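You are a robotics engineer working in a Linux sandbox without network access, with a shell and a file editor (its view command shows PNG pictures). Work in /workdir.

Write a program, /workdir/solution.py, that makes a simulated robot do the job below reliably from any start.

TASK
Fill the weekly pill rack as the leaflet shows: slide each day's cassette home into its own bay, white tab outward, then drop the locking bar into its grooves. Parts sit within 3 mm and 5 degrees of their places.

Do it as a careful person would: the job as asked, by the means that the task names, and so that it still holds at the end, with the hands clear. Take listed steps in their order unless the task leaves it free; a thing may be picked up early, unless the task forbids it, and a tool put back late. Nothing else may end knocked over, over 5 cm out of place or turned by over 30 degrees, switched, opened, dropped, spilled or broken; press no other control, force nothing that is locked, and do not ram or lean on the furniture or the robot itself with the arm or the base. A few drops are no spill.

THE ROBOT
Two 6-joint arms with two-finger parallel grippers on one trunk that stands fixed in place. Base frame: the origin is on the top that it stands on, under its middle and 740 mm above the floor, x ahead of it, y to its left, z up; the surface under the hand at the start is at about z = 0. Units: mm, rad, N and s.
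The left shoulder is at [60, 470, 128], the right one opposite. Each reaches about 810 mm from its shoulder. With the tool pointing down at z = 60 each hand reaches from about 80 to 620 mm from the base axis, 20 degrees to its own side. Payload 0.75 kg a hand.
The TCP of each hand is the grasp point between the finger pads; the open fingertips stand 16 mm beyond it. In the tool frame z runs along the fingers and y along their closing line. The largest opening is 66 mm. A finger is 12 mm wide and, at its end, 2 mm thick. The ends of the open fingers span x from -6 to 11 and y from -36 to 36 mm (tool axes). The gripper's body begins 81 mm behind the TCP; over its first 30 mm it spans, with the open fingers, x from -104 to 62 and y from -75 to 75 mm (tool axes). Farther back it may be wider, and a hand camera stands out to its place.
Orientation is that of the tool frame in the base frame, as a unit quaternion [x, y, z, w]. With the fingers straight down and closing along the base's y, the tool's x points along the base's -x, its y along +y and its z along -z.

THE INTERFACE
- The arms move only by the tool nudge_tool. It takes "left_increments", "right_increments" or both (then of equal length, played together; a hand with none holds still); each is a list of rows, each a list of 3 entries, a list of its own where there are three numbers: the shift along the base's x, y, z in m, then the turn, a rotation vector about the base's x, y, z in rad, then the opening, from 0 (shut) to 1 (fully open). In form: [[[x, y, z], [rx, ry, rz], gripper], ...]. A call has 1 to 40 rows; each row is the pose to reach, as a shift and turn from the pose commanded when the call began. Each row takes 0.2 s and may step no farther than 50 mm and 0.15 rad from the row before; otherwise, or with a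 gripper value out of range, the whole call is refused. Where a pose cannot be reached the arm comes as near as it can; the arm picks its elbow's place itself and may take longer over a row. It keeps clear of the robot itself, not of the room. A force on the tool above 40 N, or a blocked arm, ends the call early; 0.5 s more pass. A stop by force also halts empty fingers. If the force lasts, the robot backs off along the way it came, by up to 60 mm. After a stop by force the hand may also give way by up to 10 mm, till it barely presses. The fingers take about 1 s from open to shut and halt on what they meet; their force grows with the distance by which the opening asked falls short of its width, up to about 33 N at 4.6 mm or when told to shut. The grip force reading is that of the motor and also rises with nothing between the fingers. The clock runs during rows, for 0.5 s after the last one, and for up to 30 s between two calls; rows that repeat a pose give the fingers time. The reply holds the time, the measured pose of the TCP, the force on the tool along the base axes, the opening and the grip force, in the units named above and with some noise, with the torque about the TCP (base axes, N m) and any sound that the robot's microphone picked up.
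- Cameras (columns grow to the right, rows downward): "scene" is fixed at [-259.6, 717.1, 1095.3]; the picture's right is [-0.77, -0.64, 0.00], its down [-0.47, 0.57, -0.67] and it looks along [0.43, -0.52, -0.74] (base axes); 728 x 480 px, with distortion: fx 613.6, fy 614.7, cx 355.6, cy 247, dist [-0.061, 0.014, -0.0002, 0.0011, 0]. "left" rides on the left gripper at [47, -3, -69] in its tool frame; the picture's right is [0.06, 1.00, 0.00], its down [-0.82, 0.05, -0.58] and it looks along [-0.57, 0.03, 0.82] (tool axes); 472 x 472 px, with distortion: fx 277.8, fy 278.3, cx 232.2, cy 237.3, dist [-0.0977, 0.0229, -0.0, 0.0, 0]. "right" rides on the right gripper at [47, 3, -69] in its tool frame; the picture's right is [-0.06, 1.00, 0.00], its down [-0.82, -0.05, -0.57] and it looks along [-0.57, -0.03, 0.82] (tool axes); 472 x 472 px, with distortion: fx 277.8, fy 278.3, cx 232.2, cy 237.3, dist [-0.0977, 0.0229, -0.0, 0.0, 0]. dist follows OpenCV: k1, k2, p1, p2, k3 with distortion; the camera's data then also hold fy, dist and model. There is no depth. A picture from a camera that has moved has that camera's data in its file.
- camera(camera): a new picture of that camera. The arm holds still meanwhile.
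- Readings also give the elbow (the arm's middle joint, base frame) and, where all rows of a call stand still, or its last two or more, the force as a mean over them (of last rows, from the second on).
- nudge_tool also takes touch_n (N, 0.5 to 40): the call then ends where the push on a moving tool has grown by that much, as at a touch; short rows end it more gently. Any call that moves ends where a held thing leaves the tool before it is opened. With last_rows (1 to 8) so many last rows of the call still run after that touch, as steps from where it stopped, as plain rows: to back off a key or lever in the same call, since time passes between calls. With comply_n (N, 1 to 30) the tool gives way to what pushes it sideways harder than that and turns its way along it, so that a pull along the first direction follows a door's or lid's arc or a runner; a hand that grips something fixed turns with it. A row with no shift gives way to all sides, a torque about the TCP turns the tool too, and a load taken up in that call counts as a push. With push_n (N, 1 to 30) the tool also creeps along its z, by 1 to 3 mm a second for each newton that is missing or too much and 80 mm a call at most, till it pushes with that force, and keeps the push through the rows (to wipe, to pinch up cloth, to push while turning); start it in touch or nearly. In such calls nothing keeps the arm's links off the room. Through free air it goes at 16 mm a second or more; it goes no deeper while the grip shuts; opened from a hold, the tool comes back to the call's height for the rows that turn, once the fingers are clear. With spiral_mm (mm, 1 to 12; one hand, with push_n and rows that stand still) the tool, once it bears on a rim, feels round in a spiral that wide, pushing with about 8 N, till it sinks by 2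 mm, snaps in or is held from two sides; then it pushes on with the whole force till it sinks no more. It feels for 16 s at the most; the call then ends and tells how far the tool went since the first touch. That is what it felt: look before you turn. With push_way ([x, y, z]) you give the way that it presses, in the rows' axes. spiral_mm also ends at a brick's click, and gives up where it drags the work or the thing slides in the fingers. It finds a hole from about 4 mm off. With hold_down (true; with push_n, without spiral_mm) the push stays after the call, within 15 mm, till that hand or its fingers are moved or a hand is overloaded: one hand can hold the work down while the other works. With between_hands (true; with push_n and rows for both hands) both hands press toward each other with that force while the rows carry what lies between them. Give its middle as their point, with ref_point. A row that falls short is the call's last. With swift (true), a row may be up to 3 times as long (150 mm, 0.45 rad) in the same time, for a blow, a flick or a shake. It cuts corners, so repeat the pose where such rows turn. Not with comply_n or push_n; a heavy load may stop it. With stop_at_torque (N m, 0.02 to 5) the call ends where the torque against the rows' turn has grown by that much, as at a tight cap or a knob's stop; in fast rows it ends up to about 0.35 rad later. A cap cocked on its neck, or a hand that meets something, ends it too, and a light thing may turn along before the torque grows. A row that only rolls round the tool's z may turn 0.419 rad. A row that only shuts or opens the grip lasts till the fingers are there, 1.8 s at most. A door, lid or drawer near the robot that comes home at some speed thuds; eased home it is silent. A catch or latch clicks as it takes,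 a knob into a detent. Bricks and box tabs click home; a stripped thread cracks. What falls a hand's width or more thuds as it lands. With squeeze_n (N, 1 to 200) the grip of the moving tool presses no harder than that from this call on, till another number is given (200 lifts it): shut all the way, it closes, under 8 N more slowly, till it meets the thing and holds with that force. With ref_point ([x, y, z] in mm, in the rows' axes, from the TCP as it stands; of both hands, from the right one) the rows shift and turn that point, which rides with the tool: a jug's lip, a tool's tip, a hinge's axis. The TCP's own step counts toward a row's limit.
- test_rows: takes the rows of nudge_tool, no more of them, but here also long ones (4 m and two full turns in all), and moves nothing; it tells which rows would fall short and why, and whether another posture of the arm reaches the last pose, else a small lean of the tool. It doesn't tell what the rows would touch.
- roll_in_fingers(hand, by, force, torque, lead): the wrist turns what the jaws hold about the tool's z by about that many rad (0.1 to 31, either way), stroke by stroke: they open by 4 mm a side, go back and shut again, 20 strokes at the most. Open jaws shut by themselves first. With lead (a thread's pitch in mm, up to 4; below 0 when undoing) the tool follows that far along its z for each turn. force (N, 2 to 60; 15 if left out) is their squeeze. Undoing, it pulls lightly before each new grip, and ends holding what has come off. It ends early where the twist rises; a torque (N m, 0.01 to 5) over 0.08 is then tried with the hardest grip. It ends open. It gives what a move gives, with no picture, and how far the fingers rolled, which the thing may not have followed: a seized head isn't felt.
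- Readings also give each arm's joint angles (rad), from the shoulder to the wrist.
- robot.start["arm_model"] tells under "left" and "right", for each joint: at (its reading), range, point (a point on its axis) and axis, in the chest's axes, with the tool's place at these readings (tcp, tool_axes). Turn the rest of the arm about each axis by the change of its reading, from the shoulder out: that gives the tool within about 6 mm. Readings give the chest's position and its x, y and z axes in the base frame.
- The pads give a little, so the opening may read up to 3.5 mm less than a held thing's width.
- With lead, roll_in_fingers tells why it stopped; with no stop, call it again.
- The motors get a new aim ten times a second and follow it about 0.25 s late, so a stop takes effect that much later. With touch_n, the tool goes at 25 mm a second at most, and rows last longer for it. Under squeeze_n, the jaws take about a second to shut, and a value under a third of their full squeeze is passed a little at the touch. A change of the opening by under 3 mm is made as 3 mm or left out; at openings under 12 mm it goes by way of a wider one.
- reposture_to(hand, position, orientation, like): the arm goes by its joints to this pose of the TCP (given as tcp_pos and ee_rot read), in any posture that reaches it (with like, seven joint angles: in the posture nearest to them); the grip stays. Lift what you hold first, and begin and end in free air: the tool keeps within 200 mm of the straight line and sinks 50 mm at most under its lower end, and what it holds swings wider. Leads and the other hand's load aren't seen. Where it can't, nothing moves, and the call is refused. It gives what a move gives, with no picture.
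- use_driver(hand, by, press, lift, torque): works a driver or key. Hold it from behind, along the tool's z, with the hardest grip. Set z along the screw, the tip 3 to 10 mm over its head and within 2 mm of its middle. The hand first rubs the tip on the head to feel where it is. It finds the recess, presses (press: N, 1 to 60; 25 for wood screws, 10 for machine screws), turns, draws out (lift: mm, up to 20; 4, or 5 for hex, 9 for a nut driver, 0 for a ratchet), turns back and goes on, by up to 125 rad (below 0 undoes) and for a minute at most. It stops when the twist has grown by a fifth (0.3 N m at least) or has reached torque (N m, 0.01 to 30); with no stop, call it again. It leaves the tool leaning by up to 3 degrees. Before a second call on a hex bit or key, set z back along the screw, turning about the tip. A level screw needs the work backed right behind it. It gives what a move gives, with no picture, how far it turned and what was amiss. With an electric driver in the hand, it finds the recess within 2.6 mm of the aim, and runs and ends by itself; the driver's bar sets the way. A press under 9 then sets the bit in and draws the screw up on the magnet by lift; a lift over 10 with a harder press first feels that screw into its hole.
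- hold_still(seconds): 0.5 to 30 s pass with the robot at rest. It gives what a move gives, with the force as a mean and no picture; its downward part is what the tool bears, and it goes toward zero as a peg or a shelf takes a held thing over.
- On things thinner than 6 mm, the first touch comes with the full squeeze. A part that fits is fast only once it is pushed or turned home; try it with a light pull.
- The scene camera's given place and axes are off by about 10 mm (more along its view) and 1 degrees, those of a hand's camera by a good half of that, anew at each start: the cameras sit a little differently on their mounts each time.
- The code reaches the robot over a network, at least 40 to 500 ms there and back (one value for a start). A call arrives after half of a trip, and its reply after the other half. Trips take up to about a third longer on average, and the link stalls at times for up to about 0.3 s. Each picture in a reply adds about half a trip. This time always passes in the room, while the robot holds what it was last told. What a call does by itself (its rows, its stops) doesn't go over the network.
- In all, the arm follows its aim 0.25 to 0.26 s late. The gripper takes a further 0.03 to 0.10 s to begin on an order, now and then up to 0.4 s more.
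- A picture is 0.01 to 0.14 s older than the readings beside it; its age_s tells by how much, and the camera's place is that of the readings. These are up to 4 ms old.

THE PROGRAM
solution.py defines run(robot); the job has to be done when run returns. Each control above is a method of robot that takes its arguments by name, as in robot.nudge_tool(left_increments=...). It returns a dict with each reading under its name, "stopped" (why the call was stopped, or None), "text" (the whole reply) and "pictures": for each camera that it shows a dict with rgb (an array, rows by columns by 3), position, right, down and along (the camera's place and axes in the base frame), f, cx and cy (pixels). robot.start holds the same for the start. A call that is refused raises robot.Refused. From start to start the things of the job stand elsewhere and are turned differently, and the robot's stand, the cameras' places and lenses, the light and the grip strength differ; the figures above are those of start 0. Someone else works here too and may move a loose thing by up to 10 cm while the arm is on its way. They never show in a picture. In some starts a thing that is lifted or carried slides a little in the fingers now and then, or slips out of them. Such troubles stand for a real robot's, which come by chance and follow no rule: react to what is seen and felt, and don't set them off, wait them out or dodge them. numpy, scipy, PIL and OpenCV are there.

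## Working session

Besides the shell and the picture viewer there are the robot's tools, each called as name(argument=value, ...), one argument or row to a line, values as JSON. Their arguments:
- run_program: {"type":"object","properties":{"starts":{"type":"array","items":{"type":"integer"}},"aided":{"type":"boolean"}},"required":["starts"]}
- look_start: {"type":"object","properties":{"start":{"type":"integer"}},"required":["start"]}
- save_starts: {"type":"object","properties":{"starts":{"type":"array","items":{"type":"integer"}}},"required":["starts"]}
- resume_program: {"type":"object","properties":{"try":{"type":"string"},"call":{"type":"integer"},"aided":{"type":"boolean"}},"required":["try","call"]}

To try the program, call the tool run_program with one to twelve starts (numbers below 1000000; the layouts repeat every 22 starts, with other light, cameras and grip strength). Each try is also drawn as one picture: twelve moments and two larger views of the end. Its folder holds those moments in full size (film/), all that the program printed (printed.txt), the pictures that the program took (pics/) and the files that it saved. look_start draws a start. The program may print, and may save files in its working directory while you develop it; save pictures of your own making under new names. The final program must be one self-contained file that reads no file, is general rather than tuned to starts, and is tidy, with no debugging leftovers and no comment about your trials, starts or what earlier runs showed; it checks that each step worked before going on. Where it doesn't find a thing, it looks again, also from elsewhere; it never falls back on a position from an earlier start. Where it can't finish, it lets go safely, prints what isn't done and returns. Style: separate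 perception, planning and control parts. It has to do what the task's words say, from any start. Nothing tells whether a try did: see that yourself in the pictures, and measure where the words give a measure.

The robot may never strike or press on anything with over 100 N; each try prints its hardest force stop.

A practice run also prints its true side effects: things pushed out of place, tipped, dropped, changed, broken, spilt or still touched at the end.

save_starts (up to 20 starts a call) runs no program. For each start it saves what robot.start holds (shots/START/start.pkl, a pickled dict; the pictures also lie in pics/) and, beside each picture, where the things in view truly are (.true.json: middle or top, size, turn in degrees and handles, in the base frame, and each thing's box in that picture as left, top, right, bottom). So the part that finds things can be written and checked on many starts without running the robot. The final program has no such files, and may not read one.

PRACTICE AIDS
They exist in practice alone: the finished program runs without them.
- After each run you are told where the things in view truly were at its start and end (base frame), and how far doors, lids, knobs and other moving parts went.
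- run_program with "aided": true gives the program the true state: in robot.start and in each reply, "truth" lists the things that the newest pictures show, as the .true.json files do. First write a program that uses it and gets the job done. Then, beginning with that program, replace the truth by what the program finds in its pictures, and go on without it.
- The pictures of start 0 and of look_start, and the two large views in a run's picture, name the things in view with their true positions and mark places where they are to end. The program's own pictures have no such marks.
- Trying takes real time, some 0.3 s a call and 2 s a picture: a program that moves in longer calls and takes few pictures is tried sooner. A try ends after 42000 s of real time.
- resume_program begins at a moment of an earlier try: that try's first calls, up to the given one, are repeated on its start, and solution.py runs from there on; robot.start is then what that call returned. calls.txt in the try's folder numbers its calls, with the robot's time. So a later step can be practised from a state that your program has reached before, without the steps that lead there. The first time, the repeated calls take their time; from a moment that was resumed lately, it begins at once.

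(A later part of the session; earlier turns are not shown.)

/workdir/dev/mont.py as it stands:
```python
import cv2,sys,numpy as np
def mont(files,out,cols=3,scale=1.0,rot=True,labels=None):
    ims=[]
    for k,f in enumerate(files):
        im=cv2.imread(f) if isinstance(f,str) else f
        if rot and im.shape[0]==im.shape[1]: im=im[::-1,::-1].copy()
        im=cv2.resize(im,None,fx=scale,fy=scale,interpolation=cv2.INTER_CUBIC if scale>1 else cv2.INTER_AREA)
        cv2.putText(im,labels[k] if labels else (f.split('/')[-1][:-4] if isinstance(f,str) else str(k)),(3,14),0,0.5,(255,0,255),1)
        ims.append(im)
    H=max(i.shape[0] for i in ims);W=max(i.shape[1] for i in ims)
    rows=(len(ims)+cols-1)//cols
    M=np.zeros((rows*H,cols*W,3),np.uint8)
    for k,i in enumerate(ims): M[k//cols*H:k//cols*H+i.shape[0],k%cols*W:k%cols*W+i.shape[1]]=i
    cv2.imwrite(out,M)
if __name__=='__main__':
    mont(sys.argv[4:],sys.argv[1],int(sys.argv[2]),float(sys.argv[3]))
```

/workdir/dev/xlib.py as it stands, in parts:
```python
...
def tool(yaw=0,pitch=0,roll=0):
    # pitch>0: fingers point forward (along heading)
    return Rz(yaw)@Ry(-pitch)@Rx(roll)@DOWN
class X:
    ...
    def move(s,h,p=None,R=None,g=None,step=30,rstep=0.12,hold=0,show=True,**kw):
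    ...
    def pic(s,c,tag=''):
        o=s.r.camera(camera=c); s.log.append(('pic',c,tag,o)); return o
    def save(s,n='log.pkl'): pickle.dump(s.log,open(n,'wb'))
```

View /workdir/v/b.png

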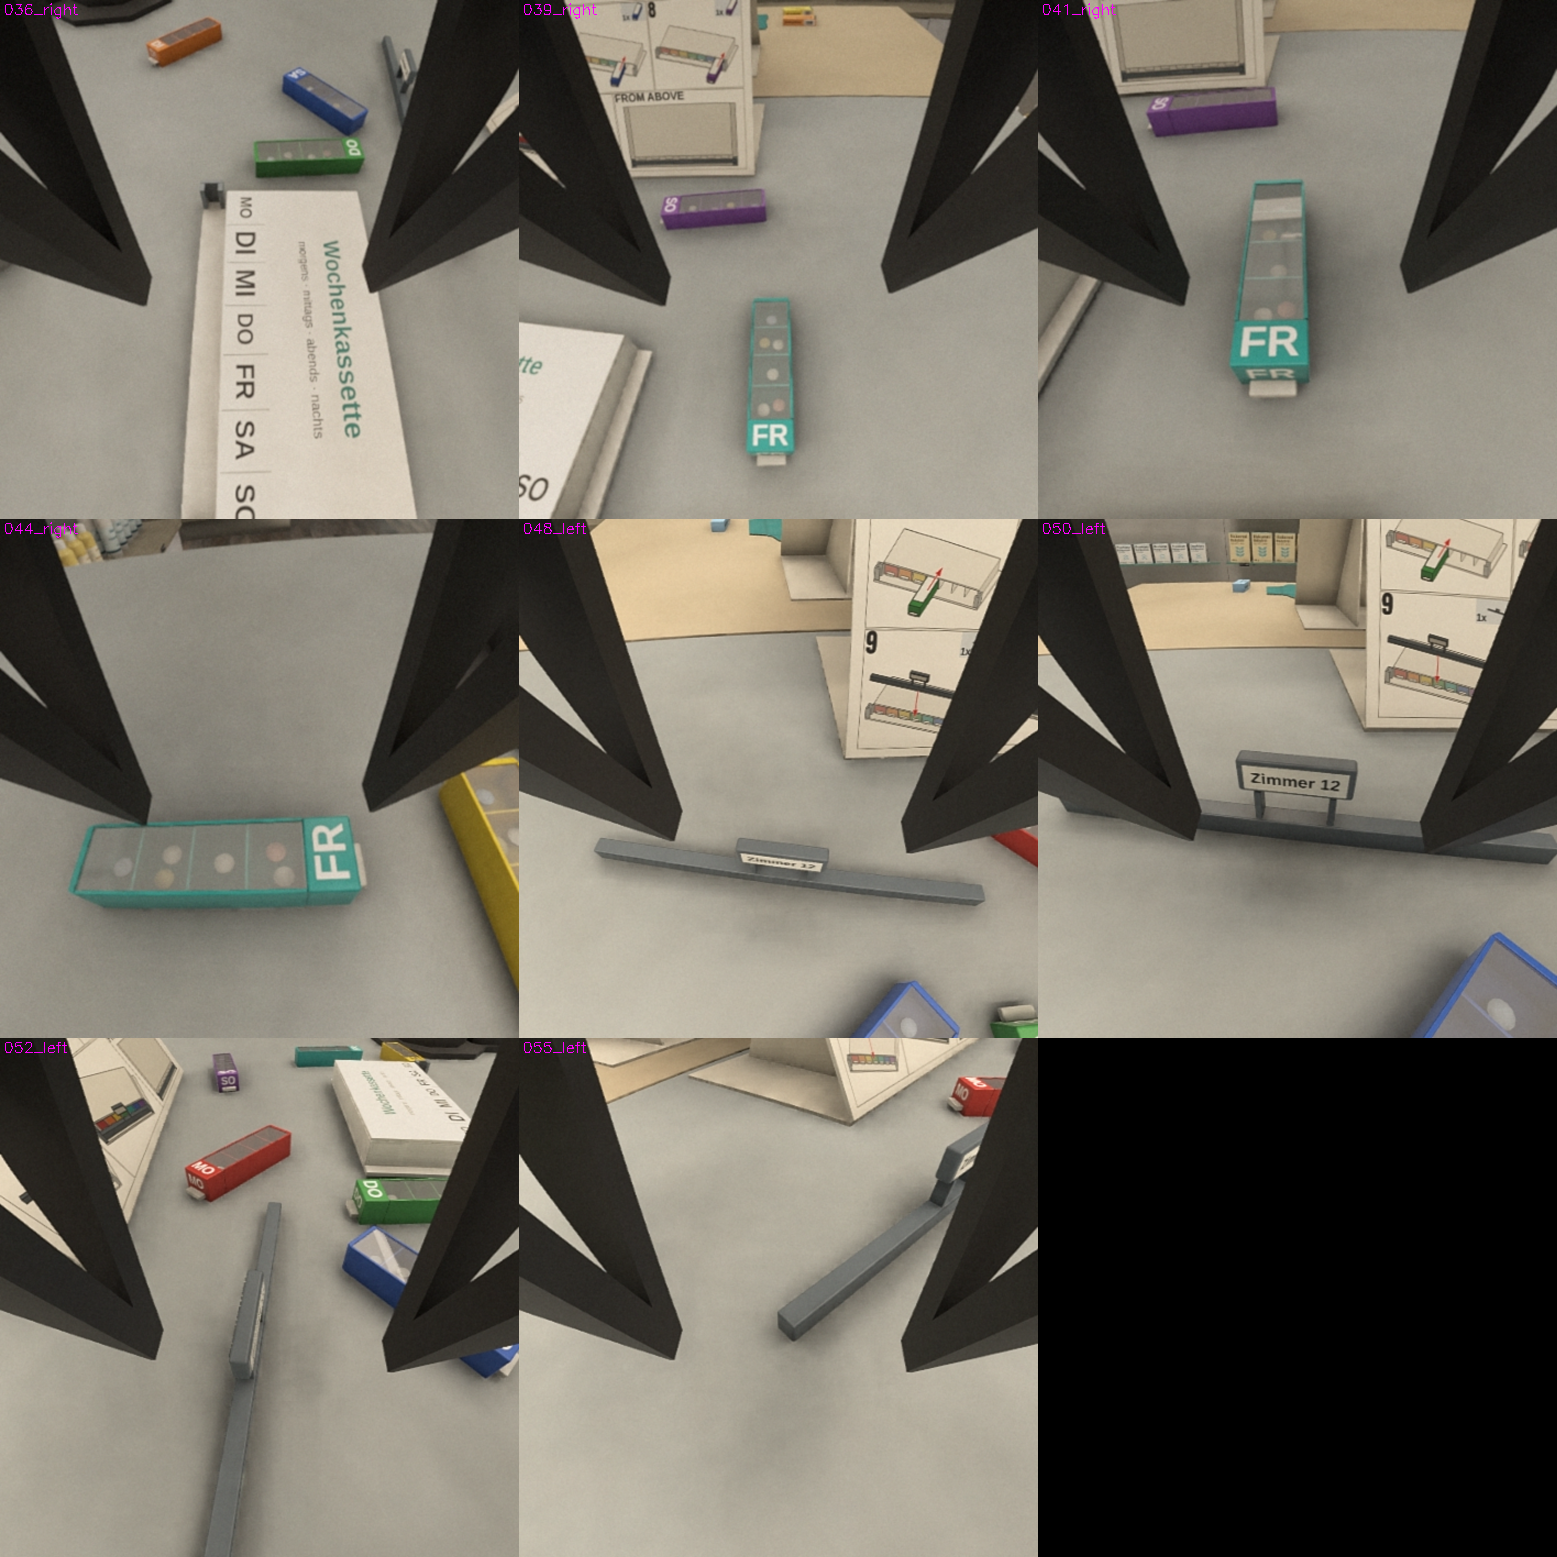

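```bash
cd /workdir
python - <<'EOF'
import cv2,numpy as np
P='runs/003_start1/pics/'
def crop(n,x0,y0,x1,y1,s):
    im=cv2.imread(P+n+'.png')[::-1,::-1]
    return cv2.resize(im[y0:y1,x0:x1],None,fx=s,fy=s,interpolation=cv2.INTER_CUBIC)
a=crop('026_right',180,130,360,260,4); b=crop('024_right',130,150,310,280,4)
c=crop('034_right',200,200,380,330,4); d=crop('029_right',130,140,310,270,4)
cv2.imwrite('v/a.png',np.vstack([np.hstack([a,b]),np.hstack([c,d])]))
EOF
```

```text
(no output)
```

View /workdir/v/a.png

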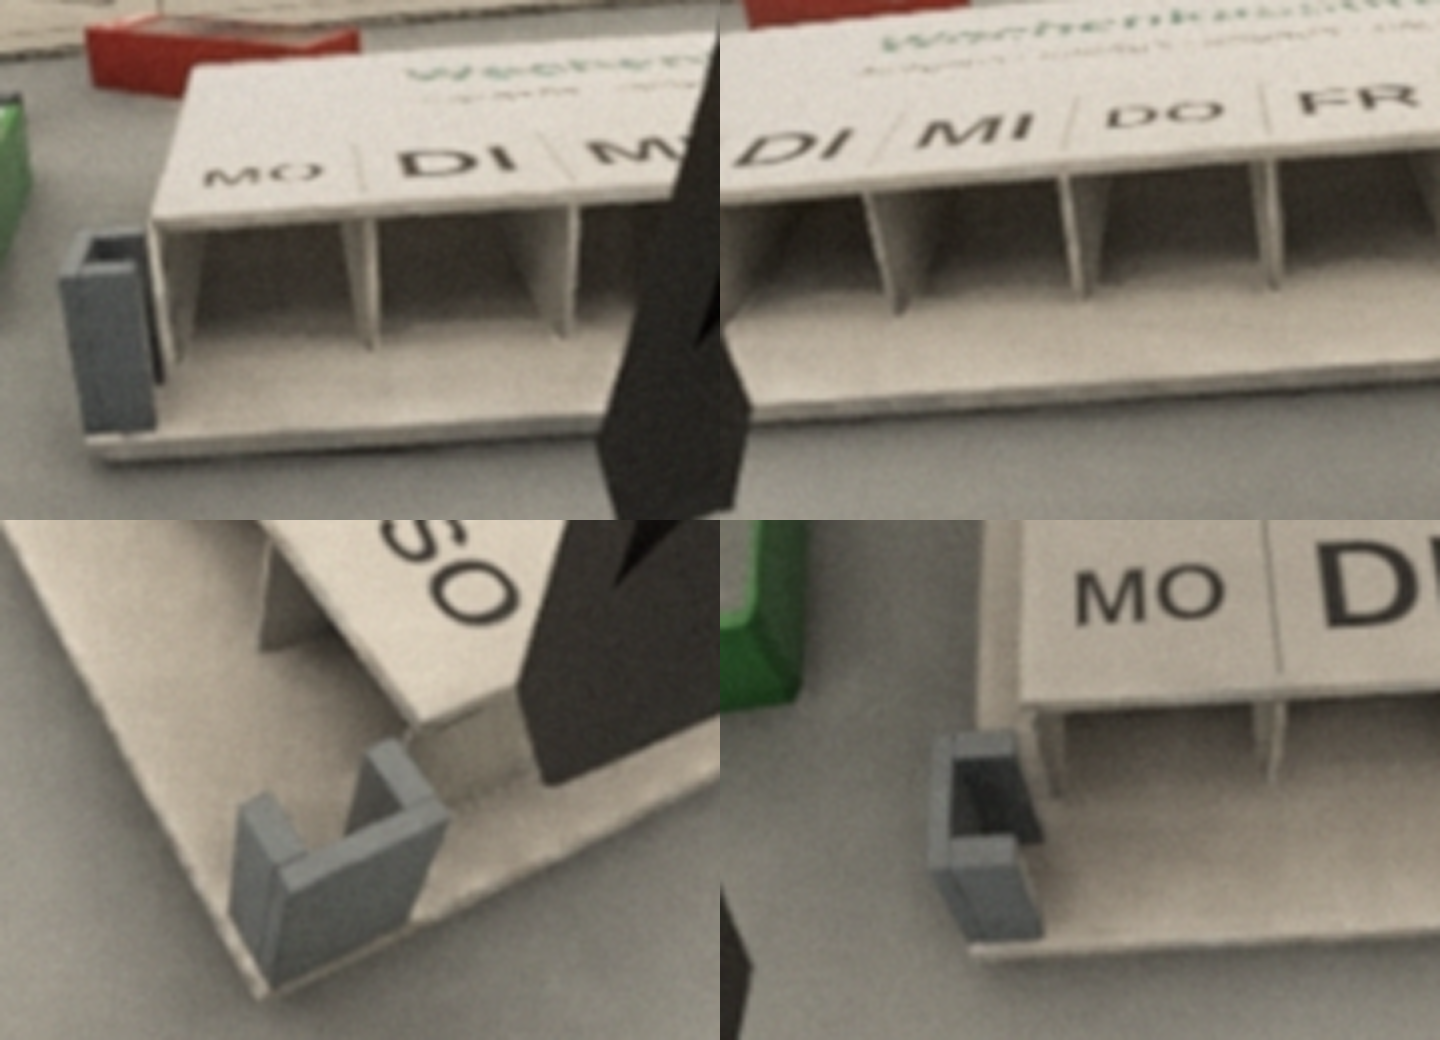

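```bash
cd /workdir; cat > dev/geo0.py <<'EOF'
import numpy as np, cv2, pickle
from scipy.spatial.transform import Rotation as Rot
def T_(R=None,p=None):
    T=np.eye(4)
    if R is not None: T[:3,:3]=R
    if p is not None: T[:3,3]=p
    return T
def inv(T): return T_(T[:3,:3].T,-T[:3,:3].T@T[:3,3])
def rz(a): return Rot.from_euler('z',a,degrees=True).as_matrix()
def app(T,P): return np.asarray(P)@T[:3,:3].T+T[:3,3]
def ex(v): return T_(Rot.from_rotvec(v[3:]).as_matrix(),v[:3])
def lg(T): return np.r_[T[:3,3],Rot.from_matrix(T[:3,:3]).as_rotvec()]
def show(T): v=lg(T); return f"{v[:3].round(1)} {np.degrees(v[3:]).round(2)}"
class Pic:
    def __init__(s,p):
        s.rgb=p['rgb']; s.f=np.array([p['f'],p['fy']]); s.c=np.array([p['cx'],p['cy']]); s.d=np.array(p['dist'],float)
        R=np.c_[p['right'],p['down'],p['along']]; u,_,v=np.linalg.svd(R); s.T=T_(u@v,p['position'])
        s.g=cv2.GaussianBlur(s.rgb.astype(np.float32).mean(2),(0,0),0.7)
    def proj(s,P):
        z=np.maximum(P[...,2:],1e-3); x=P[...,:2]/z; r=np.minimum((x*x).sum(-1,keepdims=True),2.5)
        return x*(1+s.d[0]*r+s.d[1]*r*r)*s.f+s.c
    def ray(s,uv):
        xd=(np.asarray(uv,float)-s.c)/s.f; x=xd.copy()
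        for _ in range(12):
            r=(x*x).sum(-1,keepdims=True); x=xd/(1+s.d[0]*r+s.d[1]*r*r)
        return np.concatenate([x,np.ones_like(x[...,:1])],-1)
def hidden(P,eye,boxes,eps=0.15):
    d=eye-P; d=np.where(abs(d)<1e-9,1e-9,d); h=np.zeros(len(P),bool)
    for lo,hi in boxes:
        a=(np.array(lo)+eps-P)/d; b=(np.array(hi)-eps-P)/d
        t0=np.minimum(a,b).max(1); t1=np.maximum(a,b).min(1)
        h|=(t1>np.maximum(t0,0))&(t0<1)
    return h
def draw(pic,Tco,segs,boxes,im,S=1,col=(0,0,255),step=0.7):
    eye=inv(Tco)[:3,3]
    for sg in segs:
        a,b=np.array(sg[0],float),np.array(sg[1],float); n=int(np.linalg.norm(b-a)/step)+2
        P=a+(b-a)*np.linspace(0,1,n)[:,None]; P=P[~hidden(P,eye,boxes)]; Pc=app(Tco,P); Pc=Pc[Pc[:,2]>10]
        uv=(pic.proj(Pc)+0.5)*S-0.5
        for u,v in np.round(uv).astype(int):
            if 0<=u<im.shape[1] and 0<=v<im.shape[0]: im[v,u]=col
def box_edges(lo,hi):
    E=[]
    for ax in range(3):
        o=[i for i in range(3) if i!=ax]
        for a in (lo,hi):
            for b in (lo,hi):
                p=np.zeros(3);p[o[0]]=a[o[0]];p[o[1]]=b[o[1]];q=p.copy();p[ax]=lo[ax];q[ax]=hi[ax];E.append((p,q))
    return E
EOF
cat > dev/ba0.py <<'EOF'
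import sys; sys.path.insert(0,'dev')
from geo0 import *
from scipy.optimize import least_squares
L=pickle.load(open('runs/003_start1/log.pkl','rb'))
V=[Pic(l[3]['pictures'][l[1]]) for l in L if l[0]=='pic' and l[2]=='rack']
Trk=T_(rz(-96),[255,-124,0])
# points from montages -> raw pixels
def m(k,x,y): return (471-((x-519*(k%3)+.5)/1.1-.5),471-((y-519*(k//3)+.5)/1.1-.5))
def z(x0,y0,ox,oy,x,y): return (471-(x0+(x-ox+.5)/4-.5),471-(y0+(y-oy+.5)/4-.5))
names=dict(a=113,yf=-42,zt=30,zb=3,p=32,pi=116,py0=-64,py1=-48,zp=32,yd=-42,tw=3)
def pt(n,g):
    s=-1 if n[-1]=='L' else 1
    if n[0]=='d': return [(int(n[2])-3.5)*g['p'],g['yd'],g['zb'] if n[1]=='b' else g['zt']-2]
    return dict(TB=[s*g['a'],66,g['zt']],TF=[s*g['a'],g['yf'],g['zt']],BF=[s*124.5,-66,g['zb']],BB=[s*124.5,66,g['zb']],
      POFT=[s*124.5,g['py0'],g['zp']],POBT=[s*124.5,g['py1'],g['zp']],PIFT=[s*g['pi'],g['py0'],g['zp']],PIBT=[s*g['pi'],g['py1'],g['zp']],
      POFB=[s*124.5,g['py0'],g['zb']],PIFB=[s*g['pi'],g['py0'],g['zb']],POBB=[s*124.5,g['py1'],g['zb']])[n[:-1]]
O=[(0,'TBL',m(0,141,307)),(0,'TBR',m(0,394,296)),(0,'TFL',m(0,112,442)),(0,'TFR',m(0,432,429)),(0,'POFTL',m(0,92,477)),(0,'POFTR',m(0,456,462)),
(1,'TFL',m(1,591,341)),(1,'TFR',m(1,962,323)),(1,'POFTL',m(1,573,377)),(1,'POFTR',m(1,986,360)),
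(5,'TBL',z(180,130,0,0,193,68)),(5,'TFL',z(180,130,0,0,152,216)),(5,'BFL',z(180,130,0,0,85,438)),(5,'POFTL',z(180,130,0,0,60,276)),(5,'POBTL',z(180,130,0,0,80,231)),(5,'PIFTL',z(180,130,0,0,132,273)),(5,'PIFBL',z(180,130,0,0,157,430)),(5,'POFBL',z(180,130,0,0,86,434)),
(5,'db1',z(180,130,0,0,374,350)),(5,'dt1',z(180,130,0,0,371,219)),(5,'db2',z(180,130,0,0,568,338)),(5,'dt2',z(180,130,0,0,573,205)),
(8,'TFR',z(200,200,0,520,422,723)),(8,'POFTR',z(200,200,0,520,287,891)),(8,'POBTR',z(200,200,0,520,449,815)),(8,'PIFTR',z(200,200,0,520,238,806)),(8,'PIBTR',z(200,200,0,520,390,737)),(8,'POFBR',z(200,200,0,520,270,985)),(8,'POBBR',z(200,200,0,520,408,922)),(8,'BFR',z(200,200,0,520,263,997)),(8,'db6',z(200,200,0,520,259,652)),(8,'TFL',m(8,1219,1108)),(8,'TBL',m(8,1331,1091)),(8,'BBR',m(8,1533,1285)),
(6,'TFL',z(130,140,720,520,1022,703)),(6,'POFTL',z(130,140,720,520,927,868)),(6,'POBTL',z(130,140,720,520,933,735)),(6,'PIFTL',z(130,140,720,520,1014,864)),(6,'PIBTL',z(130,140,720,520,1014,732)),(6,'PIFBL',z(130,140,720,520,1043,937)),(6,'BFL',z(130,140,720,520,968,948)),(6,'db1',z(130,140,720,520,1274,782)),(6,'TBL',m(6,228,1099)),(6,'BBL',m(6,218,1135)),
(7,'TBR',m(7,772,1109)),(7,'BBR',m(7,790,1144)),(7,'TFR',m(7,776,1262)),(7,'BFR',m(7,801,1329)),(7,'POFTR',m(7,804,1302)),(7,'POBTR',m(7,801,1269))]
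K=list(names); ids=sorted({o[0] for o in O})
def res(x):
    g=dict(zip(K,x)); r=[]
    D={k:ex(x[len(K)+6*i:len(K)+6*i+6]) for i,k in enumerate(ids)}
    for k,n,uv in O: r+=list(V[k].proj(app(inv(V[k].T@D[k])@Trk,pt(n,g)))-uv)
    r+=list((x[len(K):].reshape(-1,6)/[30,30,30,.2,.2,.2]).ravel()); r.append(g['tw']-3); r.append((g['zp']-32)*3)
    return np.array(r)
s=least_squares(res,np.r_[list(names.values()),np.zeros(6*len(ids))],loss='soft_l1',x_scale='jac')
print(dict(zip(K,s.x.round(2))))
for i,k in enumerate(ids):
    D=ex(s.x[len(K)+6*i:len(K)+6*i+6]); Tt=V[k].T@D
    print(k,'cam-frame',show(D),' world dp',(Tt[:3,3]-V[k].T[:3,3]).round(1),np.degrees(lg(Tt@inv(V[k].T))[3:]).round(2))
print(np.abs(s.fun[:2*len(O)]).round(1).reshape(-1,2).max(1))
EOF
python dev/ba0.py
```

```text
{'a': np.float64(113.59), 'yf': np.float64(-42.33), 'zt': np.float64(32.33), 'zb': np.float64(6.64), 'p': np.float64(31.84), 'pi': np.float64(113.86), 'py0': np.float64(-64.53), 'py1': np.float64(-46.0), 'zp': np.float64(32.0), 'yd': np.float64(-41.75), 'tw': np.float64(3.0)}
0 cam-frame [12.3 -4.3 -2.5] [-1.73  2.54 -0.27]  world dp [-2.9 13.  -0.4] [ 1.63 -2.02  1.67]
1 cam-frame [ -4.4 -13.3   6. ] [-3.6   4.48  0.22]  world dp [-12.7  -2.5  -8.1] [ 3.8  -4.27  0.62]
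5 cam-frame [  7.3 -10.5 -14.9] [-0.43  4.91  0.4 ]  world dp [-16.9   9.9  -1.5] [ 2.69 -0.95  4.04]
6 cam-frame [  3.4 -16.1  -0.3] [-3.19  4.27 -0.07]  world dp [-14.4   5.8  -5.3] [ 3.39 -3.8   1.59]
7 cam-frame [  6.2 -14.5   4.1] [-4.52  2.07 -1.18]  world dp [-11.    8.1  -8.8] [ 0.78 -4.7   1.85]
8 cam-frame [ 9.6 -2.   4.9] [-4.06  0.56 -2.88]  world dp [-7.4  6.3 -5. ] [ 2.76 -3.24  2.63]
[0.4 1.  1.5 0.3 0.3 0.8 0.3 0.1 0.3 0.2 0.3 0.2 0.2 0.3 0.1 0.9 0.3 0.1
 0.3 1.2 0.7 0.6 0.4 1.2 0.7 0.7 0.7 0.4 1.1 1.3 1.4 1.7 0.4 0.4 1.  0.3
 0.2 0.6 0.5 0.1 0.8 0.4 0.1 0.4 0.5 0.4 0.4 0.2 4.5 0.7]
```

```bash
cd /workdir; python dev/mont.py v/b.png 5 0.66 $(for i in 2 3 4 5 6 7 8 9 10 11 12 13 14 15 16 17 19 26 31 37; do echo shots/$i/pics/000_right.png; done); python - <<'EOF'
import pickle,numpy as np
for i in list(range(0,38,3)):
    s=pickle.load(open(f'shots/{i}/start.pkl','rb'))
    p=s['pictures']['right']; q=s['pictures']['left']
    from scipy.spatial.transform import Rotation as Rot
    R=Rot.from_quat(s['right_ee_rot']).as_matrix()
    m=s['arm_model']['right']; P=np.array(m['point'])
    print(i,p['rgb'].shape,p['f'],p['cx'],p['cy'],p['dist'][:2],q['f'],q['cx'],(R.T@(p['position']-s['right_tcp_pos'])).round(1),(R.T@p['along']).round(3),np.linalg.norm(np.diff(np.vstack([P,m['tcp']]),axis=0),axis=1).round(1))
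EOF
```

```text
0 (472, 472, 3) 277.8 232.2 237.3 [-0.0977  0.0229] 277.8 232.2 [ 48.3   1.4 -67.4] [-0.574 -0.036  0.818] [ 48.    0.  305.9 200.  100.  104.7  95. ]
3 (472, 472, 3) 277.8 232.2 237.3 [-0.0977  0.0229] 277.8 232.2 [ 48.1   1.3 -67.4] [-0.575 -0.034  0.818] [ 48.    0.  305.8 200.  100.  104.7  94.9]
6 (472, 472, 3) 277.8 232.2 237.3 [-0.0977  0.0229] 277.8 232.2 [ 48.2   1.3 -67.2] [-0.573 -0.031  0.819] [ 48.    0.  305.9 200.1 100.  104.7  94.9]
9 (472, 472, 3) 277.8 232.2 237.3 [-0.0977  0.0229] 277.8 232.2 [ 48.3   1.3 -67.5] [-0.574 -0.033  0.818] [ 48.    0.  305.9 200.  100.  104.7  95. ]
12 (472, 472, 3) 277.8 232.2 237.3 [-0.0977  0.0229] 277.8 232.2 [ 48.5   1.1 -67.1] [-0.575 -0.035  0.818] [ 48.    0.  305.9 200.  100.  104.8  94.9]
15 (472, 472, 3) 277.8 232.2 237.3 [-0.0977  0.0229] 277.8 232.2 [ 48.6   1.2 -67.5] [-0.574 -0.033  0.818] [ 48.    0.  305.9 200.  100.  104.7  95. ]
18 (472, 472, 3) 277.8 232.2 237.3 [-0.0977  0.0229] 277.8 232.2 [ 48.5   1.2 -67.7] [-0.574 -0.036  0.818] [ 48.    0.  305.9 199.9 100.1 104.8  94.9]
21 (472, 472, 3) 277.8 232.2 237.3 [-0.0977  0.0229] 277.8 232.2 [ 48.6   1.2 -67. ] [-0.574 -0.033  0.818] [ 48.    0.  305.9 200.  100.  104.7  95. ]
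24 (472, 472, 3) 277.8 232.2 237.3 [-0.0977  0.0229] 277.8 232.2 [ 48.5   1.4 -67.4] [-0.575 -0.034  0.817] [ 48.    0.  305.9 200.  100.  104.7  95. ]
27 (472, 472, 3) 277.8 232.2 237.3 [-0.0977  0.0229] 277.8 232.2 [ 48.3   1.4 -67.3] [-0.573 -0.034  0.819] [ 48.    0.  305.9 200.  100.  104.8  94.9]
30 (472, 472, 3) 277.8 232.2 237.3 [-0.0977  0.0229] 277.8 232.2 [ 48.1   1.4 -67.5] [-0.574 -0.034  0.818] [ 48.    0.  305.9 200.  100.1 104.7  95. ]
33 (472, 472, 3) 277.8 232.2 237.3 [-0.0977  0.0229] 277.8 232.2 [ 48.3   1.3 -67.4] [-0.574 -0.035  0.818] [ 48.    0.  305.9 200.  100.  104.7  95. ]
36 (472, 472, 3) 277.8 232.2 237.3 [-0.0977  0.0229] 277.8 232.2 [ 48.1   1.3 -67.4] [-0.573 -0.037  0.819] [ 48.    0.  305.9 200.  100.  104.7  95. ]
```

View /workdir/v/b.png

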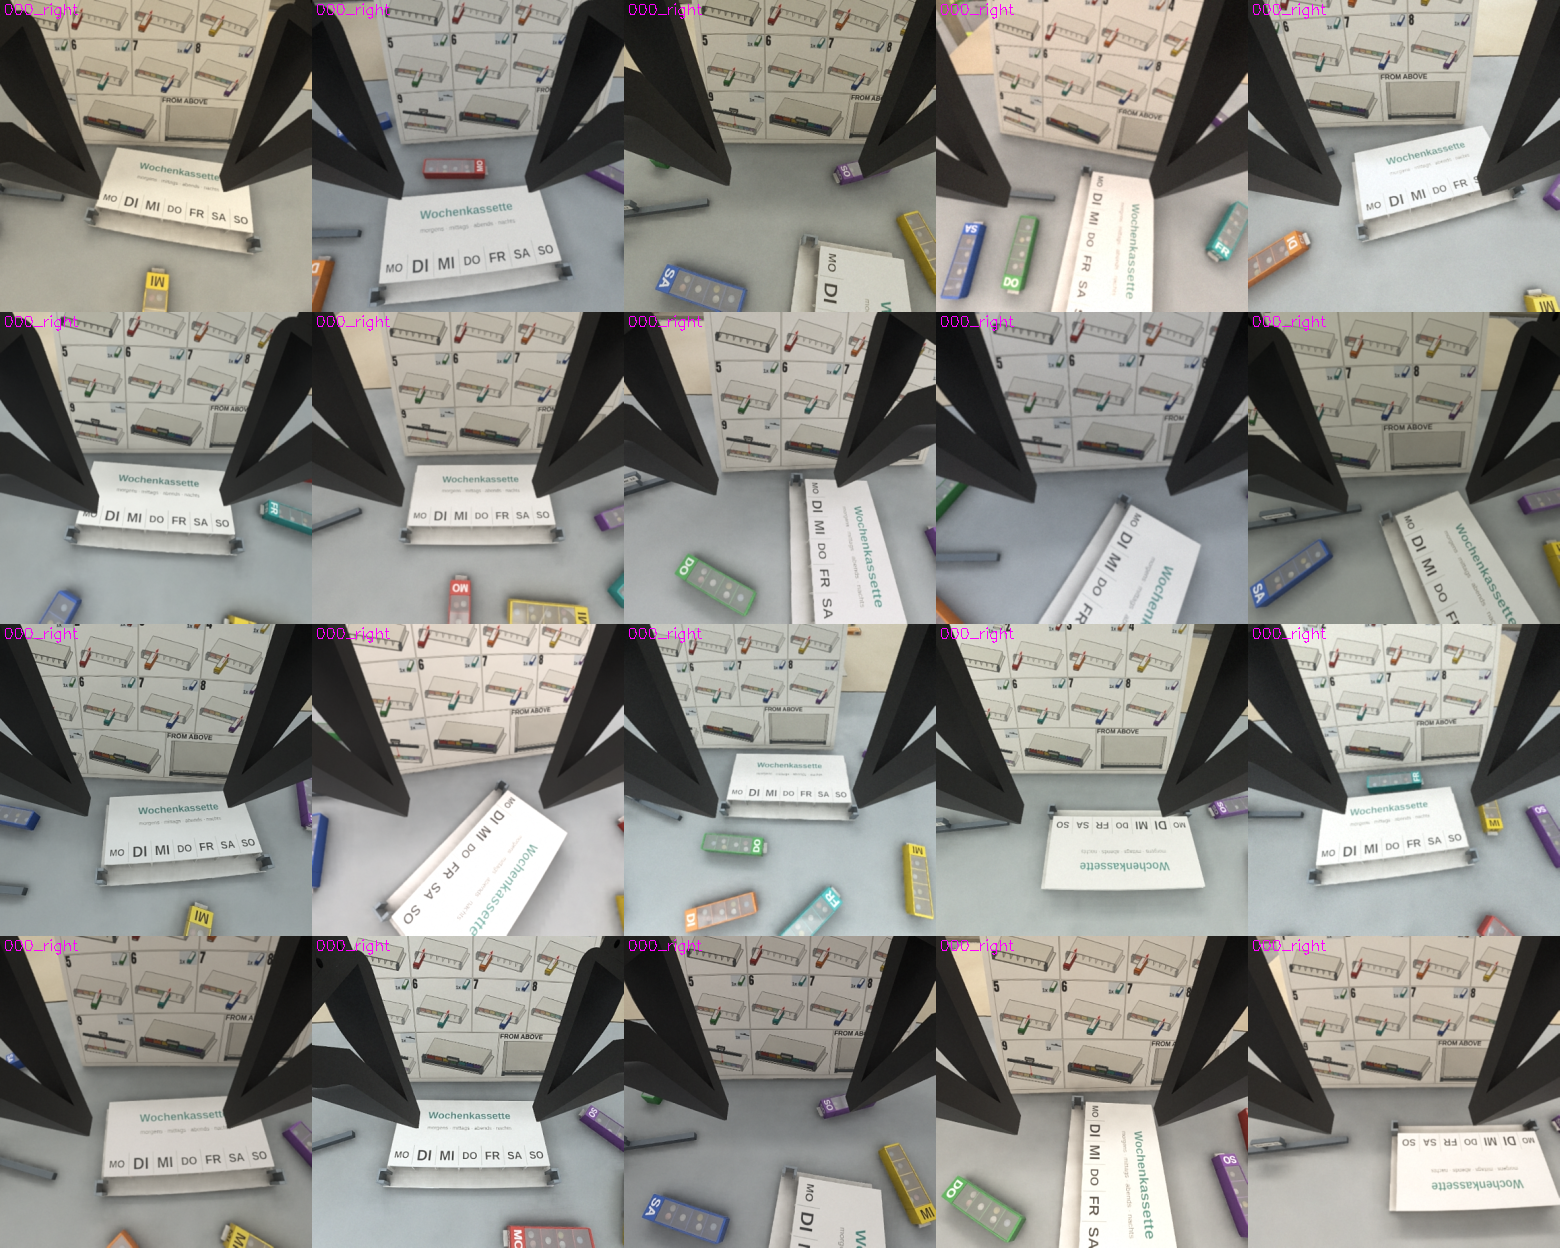

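```bash
cd /workdir; cat > dev/kin0.py <<'EOF'
import numpy as np
from scipy.spatial.transform import Rotation as Rot
def _r(ax,a):
    c,s=np.cos(a),np.sin(a)
    return np.array({0:[[1,0,0],[0,c,-s],[0,s,c]],1:[[c,0,s],[0,1,0],[-s,0,c]],2:[[c,-s,0],[s,c,0],[0,0,1]]}[ax],float)
L1,AL,L2,L3=305.85,0.19595,300.,199.7
FT=np.array([[0,0,1.],[0,1,0],[-1,0,0]])
def fk(h,q):
    s=-1 if h=='left' else 1
    R=_r(2,s*q[0]); p=np.array([60,-470.*s,128])
    e=p+R@np.array([L1*np.sin(q[1]+AL),0,L1*np.cos(q[1]+AL)])
    R=R@_r(1,q[1]+q[2]-np.pi/2); w=e+R[:,0]*L2
    R=R@_r(0,s*q[3])@_r(1,q[4])@_r(0,s*q[5])
    T=np.eye(4); T[:3,:3]=R@FT; T[:3,3]=w+R[:,0]*L3
    return T
def ik(h,T):
    s=-1 if h=='left' else 1
    w=T[:3,3]-T[:3,2]*L3-np.array([60,-470.*s,128]); az=np.arctan2(w[1],w[0]); r=np.hypot(w[0],w[1]); D=np.hypot(r,w[2])
    if D>L1+L2-1: return None
    a=np.arctan2(r,w[2])-np.arccos((L1**2+D*D-L2**2)/(2*L1*D)); b=np.pi-np.arccos((L1**2+L2**2-D*D)/(2*L1*L2))
    q1=a-AL; q2=b+AL
    M=(_r(2,az)@_r(1,q1+q2-np.pi/2)).T@T[:3,:3]@FT.T
    q4=np.arccos(np.clip(M[0,0],-1,1)); q3=np.arctan2(M[1,0],-M[2,0]); q5=np.arctan2(M[0,1],M[0,2])
    return np.array([s*az,q1,q2,s*q3,q4,s*q5])
def q6(o,h): return np.delete(np.array(o[h+'_joint angles']),2)
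def Tread(o,h):
    T=np.eye(4); T[:3,:3]=Rot.from_quat(o[h+'_ee_rot']).as_matrix(); T[:3,3]=o[h+'_tcp_pos']; return T
EOF
python - <<'EOF'
import sys; sys.path.insert(0,'dev')
from geo0 import *; from kin0 import *
np.set_printoptions(suppress=True,linewidth=200)
L=pickle.load(open('runs/003_start1/log.pkl','rb'))
for i,l in enumerate(L):
    if l[0]=='move' and i%3==0:
        h=l[1];o=l[4]; T=Tread(o,h); s=f"{h} {show(inv(fk(h,q6(o,h)))@T)} {((ik(h,T)-q6(o,h))*1000).round(1)}"
        if L[i+1][0]=='pic' and L[i+1][1]==h: s+=' cam '+show(inv(T)@Pic(L[i+1][3]['pictures'][h]).T)
        print(s)
EOF
cat > dev/e2.py <<'EOF'
def run(robot):
    x=X(robot); rng=np.random.default_rng(1)
    rk=[t for t in robot.start['truth'] if 'rack' in t['name']][0]; c=np.array(rk['centre'],float); yaw=rk['yaw']+90
    def ok(h,p,R):
        T=np.eye(4);T[:3,:3]=R;T[:3,3]=p;q=ik(h,T)
        return q is not None and q[2]>0.55 and q[4]<2.1 and abs(q[5])<2.9 and q[1]<1.1 and abs(q[3])<1
    for h,other,park,N in (('right','left',[250,450,250],44),('left','right',[250,-450,250],16)):
        x.move(other,park,tool(0),show=False)
        n=0; tries=0
        while n<N and tries<200000:
            tries+=1
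            ya=rng.uniform(-110,150) if h=='right' else rng.uniform(-150,110)
            if n%2==0: ya=yaw+rng.uniform(-25,25)
            R=tool(ya,rng.uniform(-25,15),rng.uniform(-20,20))
            p=c+[rng.uniform(-150,60),rng.uniform(-150,150),0]; p[2]=rng.uniform(75,200)
            if not ok(h,p,R) or p[0]>420: continue
            cam=p+R@[48,1,-67]; d=R.T@(c-cam); d/=np.linalg.norm(d)
            al=np.array([-0.35,0,0.94])
            if d@al<0.95: continue
            mid=Rot.from_rotvec(Rot.from_matrix(R@x.cR[h].T).as_rotvec()/2).as_matrix()@x.cR[h]
            if not ok(h,(p+x.cp[h])/2,mid): continue
            T=np.eye(4);T[:3,:3]=R;T[:3,3]=p;T0=np.eye(4);T0[:3,:3]=x.cR[h];T0[:3,3]=x.cp[h]
            if abs(ik(h,T)[5]-ik(h,T0)[5])>2.5: continue
            x.move(h,p,R,show=False); x.pic(h,'rack'); n+=1
            if n in (3,9) :
                for ax in range(6):
                    for sg in (1,-1):
                        d=np.zeros(6); d[ax]=sg
                        p2=p+d[:3]*20; R2=Rot.from_rotvec(d[3:]*0.12).as_matrix()@R
                        if not ok(h,p2,R2): continue
                        x.move(h,p2,R2,show=False); x.move(h,p,R,show=False); x.pic(h,'rep')
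        x.move(h,[250,-400 if h=='right' else 400,250],tool(0),show=False)
        for g in (1,0.8,0.6,0.42,0.2,0.0,1):
            x.move(h,g=g,hold=6); x.pic(h,'fing')
    x.save()
EOF
cat dev/kin0.py dev/xlib.py dev/e2.py > solution.py
```

```text
left [-0.1  0.   0.1] [0.04 0.01 0.07] [-0.8 -0.   0.3  0.7 -0.4 -1.9]Traceback (most recent call last):
  File "<stdin>", line 7, in <module>
TypeError: unsupported operand type(s) for -: 'NoneType' and 'float'
```

run_program(
  starts=[1,3,35],
  aided=true,
)

```text
start 1: the program ran to its end; ended at 281 s after 290 calls; force stops 0; side effects: none; picture: runs/004_start1/film.png
truly, at the start (base frame, mm): weekly pill rack middle [255.0, -124.0, 16.0], turned -96.0 degrees; monday pill cassette middle [444.0, -27.0, 11.0], turned 132.0 degrees; tuesday pill cassette middle [185.0, 275.0, 11.0], turned -53.0 degrees; wednesday pill cassette middle [173.0, -328.0, 11.0], turned -177.0 degrees; thursday pill cassette middle [309.0, 44.0, 11.0], turned 88.0 degrees; friday pill cassette middle [288.0, -345.0, 11.0], turned -90.0 degrees; saturday pill cassette middle [340.0, 134.0, 11.0], turned -145.0 degrees; sunday pill cassette middle [456.0, -282.0, 11.0], turned -175.0 degrees; locking bar middle [446.0, 155.0, 22.0], turned -102.0 degrees; leaflet middle [624.0, -116.0, 133.0], turned -92.0 degrees
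truly, at the end (base frame, mm): weekly pill rack middle [255.0, -124.0, 16.0], turned -96.0 degrees; monday pill cassette middle [444.0, -27.0, 11.0], turned 132.0 degrees; tuesday pill cassette middle [185.0, 275.0, 11.0], turned -53.0 degrees; wednesday pill cassette middle [173.0, -328.0, 11.0], turned -177.0 degrees; thursday pill cassette middle [309.0, 44.0, 11.0], turned 88.0 degrees; friday pill cassette middle [288.0, -345.0, 11.0], turned -90.0 degrees; saturday pill cassette middle [340.0, 134.0, 11.0], turned -145.0 degrees; sunday pill cassette middle [456.0, -282.0, 11.0], turned -175.0 degrees; locking bar middle [446.0, 155.0, 22.0], turned -102.0 degrees
right t 163.9 cmd [ 250. -400.  250.] err [-1.4  0.3  3.5] [0.6 0.5 0.6] F [0.9, 0.7, -3.2] w 66.0 None []
right t 166.2 cmd [ 250. -400.  250.] err [-1.6 -0.6  3.9] [0.6 0.5 0.3] F [0.9, 0.4, -2.5] w 53.0 None []
right t 168.5 cmd [ 250. -400.  250.] err [-1.8 -0.7  4.4] [0.6 0.3 0.3] F [1.9, 1.3, -1.2] w 40.0 None []
right t 170.9 cmd [ 250. -400.  250.] err [-2.2 -0.9  4.2] [0.6 0.3 0.2] F [-0.1, -0.4, -3.3] w 28.1 None []
right t 173.2 cmd [ 250. -400.  250.] err [-1.9 -0.8  4.1] [0.6 0.3 0.2] F [0.7, 0.3, -1.0] w 13.0 None []
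right t 175.5 cmd [ 250. -400.  250.] err [-2.1 -0.8  4.2] [0.6 0.5 0.2] F [-2.3, -1.6, -3.8] w 0.0 None []
right t 178.4 cmd [ 250. -400.  250.] err [-2.  -0.8  4.2] [0.6 0.5 0.2] F [-1.5, -0.5, -4.1] w 66.0 None []
left t 266.0 cmd [250. 400. 250.] err [-0.6 -0.4  1.7] [-0.2  0.3  0.2] F [0.4, -1.3, -2.3] w 66.0 None []
left t 268.3 cmd [250. 400. 250.] err [-0.8 -0.4  2. ] [-0.3  0.5  0.2] F [0.9, -1.9, -2.3] w 53.0 None []
left t 270.6 cmd [250. 400. 250.] err [-1.4 -0.3  2.5] [-0.3  0.6  0.2] F [-1.6, -0.1, -4.0] w 40.0 None []
left t 273.0 cmd [250. 400. 250.] err [-0.6 -0.2  3. ] [-0.3  0.2  0.2] F [-0.7, -1.0, -2.3] w 28.1 None []
left t 275.3 cmd [250. 400. 250.] err [-0.8 -0.1  3. ] [-0.3  0.2  0.2] F [-0.7, 0.0, -3.6] w 13.0 None []
left t 278.0 cmd [250. 400. 250.] err [-0.9 -0.1  3. ] [-0.3  0.2  0.2] F [-1.2, -0.7, -3.9] w 0.0 None []
left t 280.9 cmd [250. 400. 250.] err [-1.1  0.   3.1] [-0.3  0.3  0.2] F [-2.0, 0.1, -5.1] w 66.0 None []

start 3: the program ran to its end; ended at 290 s after 296 calls; force stops 0; side effects: none; picture: runs/004_start3/film.png
truly, at the start (base frame, mm): weekly pill rack middle [338.0, -90.0, 16.0], turned -88.0 degrees; monday pill cassette middle [455.0, -75.0, 11.0], turned -4.0 degrees; tuesday pill cassette middle [271.0, 117.0, 11.0], turned 88.0 degrees; wednesday pill cassette middle [181.0, -208.0, 11.0], turned -11.0 degrees; thursday pill cassette middle [116.0, -56.0, 11.0], turned 101.0 degrees; friday pill cassette middle [271.0, -369.0, 11.0], turned -33.0 degrees; saturday pill cassette middle [562.0, 113.0, 11.0], turned -157.0 degrees; sunday pill cassette middle [430.0, -339.0, 11.0], turned 143.0 degrees; locking bar middle [356.0, 192.0, 22.0], turned -90.0 degrees; leaflet middle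 [623.0, -176.0, 133.0], turned -88.0 degrees
truly, at the end (base frame, mm): weekly pill rack middle [338.0, -90.0, 16.0], turned -88.0 degrees; monday pill cassette middle [455.0, -75.0, 11.0], turned -4.0 degrees; tuesday pill cassette middle [271.0, 117.0, 11.0], turned 88.0 degrees; wednesday pill cassette middle [181.0, -208.0, 11.0], turned -11.0 degrees; thursday pill cassette middle [116.0, -56.0, 11.0], turned 101.0 degrees; friday pill cassette middle [271.0, -369.0, 11.0], turned -33.0 degrees; saturday pill cassette middle [562.0, 113.0, 11.0], turned -157.0 degrees; sunday pill cassette middle [430.0, -339.0, 11.0], turned 143.0 degrees; locking bar middle [356.0, 192.0, 22.0], turned -90.0 degrees
right t 163.8 cmd [ 250. -400.  250.] err [0.1 1.  5. ] [ 0.7  0.3 -0.3] F [-0.3, -0.4, -1.6] w 65.9 None []
right t 166.1 cmd [ 250. -400.  250.] err [-0.1  0.2  5.2] [ 0.6  0.3 -0.3] F [0.1, -0.3, -2.8] w 53.0 None []
right t 168.3 cmd [ 250. -400.  250.] err [-0.1  0.2  5.7] [ 0.7  0.1 -0.5] F [0.9, 0.9, -1.5] w 40.0 None []
right t 170.6 cmd [ 250. -400.  250.] err [-0.5 -0.1  5.4] [ 0.8  0.3 -0.3] F [-2.6, 0.5, -3.9] w 28.0 None []
right t 173.0 cmd [ 250. -400.  250.] err [-0.5 -0.3  5.4] [ 0.8  0.5 -0.1] F [-0.8, -1.5, -3.3] w 13.0 None []
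right t 175.2 cmd [ 250. -400.  250.] err [ 0.  -0.2  5.4] [ 0.8  0.2 -0.1] F [1.0, 1.3, -1.3] w 0.0 None []
right t 178.1 cmd [ 250. -400.  250.] err [-0.5 -0.6  5.5] [ 0.6  0.3 -0.2] F [-1.7, -0.4, -4.5] w 65.9 None []
left t 275.6 cmd [250. 400. 250.] err [0.6 0.  5.4] [-0.7 -0.1  0. ] F [3.7, -2.7, 2.7] w 65.9 None []
left t 277.9 cmd [250. 400. 250.] err [0.5 0.4 5.5] [-0.6 -0.1 -0.2] F [3.0, -2.7, 3.5] w 53.0 None []
left t 280.1 cmd [250. 400. 250.] err [0.1 0.7 5.7] [-0.5 -0.2 -0.1] F [4.0, -1.0, 2.4] w 40.0 None []
left t 282.4 cmd [250. 400. 250.] err [0.1 1.1 5.7] [-0.3 -0.2 -0.1] F [3.6, -1.7, 2.2] w 28.0 None []
left t 284.6 cmd [250. 400. 250.] err [0.4 1.4 5.7] [-0.3 -0.2 -0.1] F [3.4, -1.2, 3.1] w 13.0 None []
left t 286.9 cmd [250. 400. 250.] err [0.5 0.9 6. ] [-0.6 -0.5 -0.2] F [1.4, -2.7, 2.5] w 0.0 None []
left t 290.1 cmd [250. 400. 250.] err [0.6 0.9 6. ] [-0.6 -0.5 -0.3] F [-0.6, -0.4, 0.1] w 65.9 None []

start 35: the program ran to its end; ended at 344 s after 281 calls; force stops 0; side effects: none; picture: runs/004_start35/film.png
truly, at the start (base frame, mm): weekly pill rack middle [279.0, -45.0, 16.0], turned 134.0 degrees; monday pill cassette middle [284.0, -321.0, 11.0], turned 112.0 degrees; tuesday pill cassette middle [187.0, 243.0, 11.0], turned -10.0 degrees; wednesday pill cassette middle [167.0, -233.0, 11.0], turned -103.0 degrees; thursday pill cassette middle [563.0, 242.0, 11.0], turned -12.0 degrees; friday pill cassette middle [354.0, -482.0, 11.0], turned 162.0 degrees; saturday pill cassette middle [311.0, 201.0, 11.0], turned -79.0 degrees; sunday pill cassette middle [466.0, -385.0, 11.0], turned -113.0 degrees; locking bar middle [414.0, 274.0, 22.0], turned -90.0 degrees; leaflet middle [565.0, -60.0, 133.0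], turned -82.0 degrees
truly, at the end (base frame, mm): weekly pill rack middle [279.0, -45.0, 16.0], turned 134.0 degrees; monday pill cassette middle [284.0, -321.0, 11.0], turned 112.0 degrees; tuesday pill cassette middle [187.0, 243.0, 11.0], turned -10.0 degrees; wednesday pill cassette middle [167.0, -233.0, 11.0], turned -103.0 degrees; thursday pill cassette middle [563.0, 242.0, 11.0], turned -12.0 degrees; friday pill cassette middle [354.0, -482.0, 11.0], turned 162.0 degrees; saturday pill cassette middle [311.0, 201.0, 11.0], turned -79.0 degrees; sunday pill cassette middle [466.0, -385.0, 11.0], turned -113.0 degrees; locking bar middle [414.0, 274.0, 22.0], turned -90.0 degrees
right t 216.8 cmd [ 250. -400.  250.] err [-0.3 -0.2  8.3] [0.8 0.3 0.3] F [2.1, 1.1, 0.2] w 66.0 None []
right t 219.0 cmd [ 250. -400.  250.] err [-0.5 -1.8  8.9] [ 1.   0.2 -0.1] F [2.3, 2.9, 1.1] w 53.0 None []
right t 221.3 cmd [ 250. -400.  250.] err [-0.8 -1.9  8.9] [ 1.   0.3 -0.1] F [0.2, -0.3, 0.1] w 40.0 None []
right t 223.5 cmd [ 250. -400.  250.] err [-1.4 -1.7  9.2] [ 1.   0.3 -0.1] F [0.9, 0.6, -0.3] w 28.0 None []
right t 225.8 cmd [ 250. -400.  250.] err [-1.4 -1.7  9.9] [ 1.1 -0.1 -0.1] F [0.0, 1.1, 0.0] w 13.0 None []
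right t 228.1 cmd [ 250. -400.  250.] err [-1.4 -1.7  9.9] [ 1.1 -0.1 -0.1] F [1.4, 0.4, 1.6] w 0.0 None []
right t 230.9 cmd [ 250. -400.  250.] err [-1.4 -1.7  9.9] [ 1.1 -0.1 -0.1] F [1.6, -0.3, 1.4] w 66.0 None []
left t 329.5 cmd [250. 400. 250.] err [-2.5 -0.3 -2.2] [ 0.1  0.7 -0.1] F [0.5, -1.7, -2.0] w 66.0 None []
left t 331.8 cmd [250. 400. 250.] err [-2.5 -0.3 -2.2] [ 0.1  0.7 -0.1] F [-0.5, -1.2, -3.3] w 53.0 None []
left t 334.0 cmd [250. 400. 250.] err [-2.3  0.4 -1.9] [ 0.3  0.6 -0.1] F [-0.3, 0.6, -4.0] w 40.0 None []
left t 336.3 cmd [250. 400. 250.] err [-2.3  0.2 -1.9] [ 0.3  0.7 -0.1] F [-0.8, -0.8, -3.1] w 28.0 None []
left t 338.5 cmd [250. 400. 250.] err [-2.4  0.1 -1.9] [ 0.2  0.7 -0.1] F [-0.1, -0.7, -4.0] w 13.0 None []
left t 340.8 cmd [250. 400. 250.] err [-2.4 -0.1 -1.9] [ 0.2  0.7 -0.1] F [0.8, -0.8, -3.2] w 0.0 None []
left t 343.6 cmd [250. 400. 250.] err [-2.2  0.7 -1.9] [ 0.3  0.6 -0.2] F [1.0, 0.6, -4.4] w 65.5 None []
```

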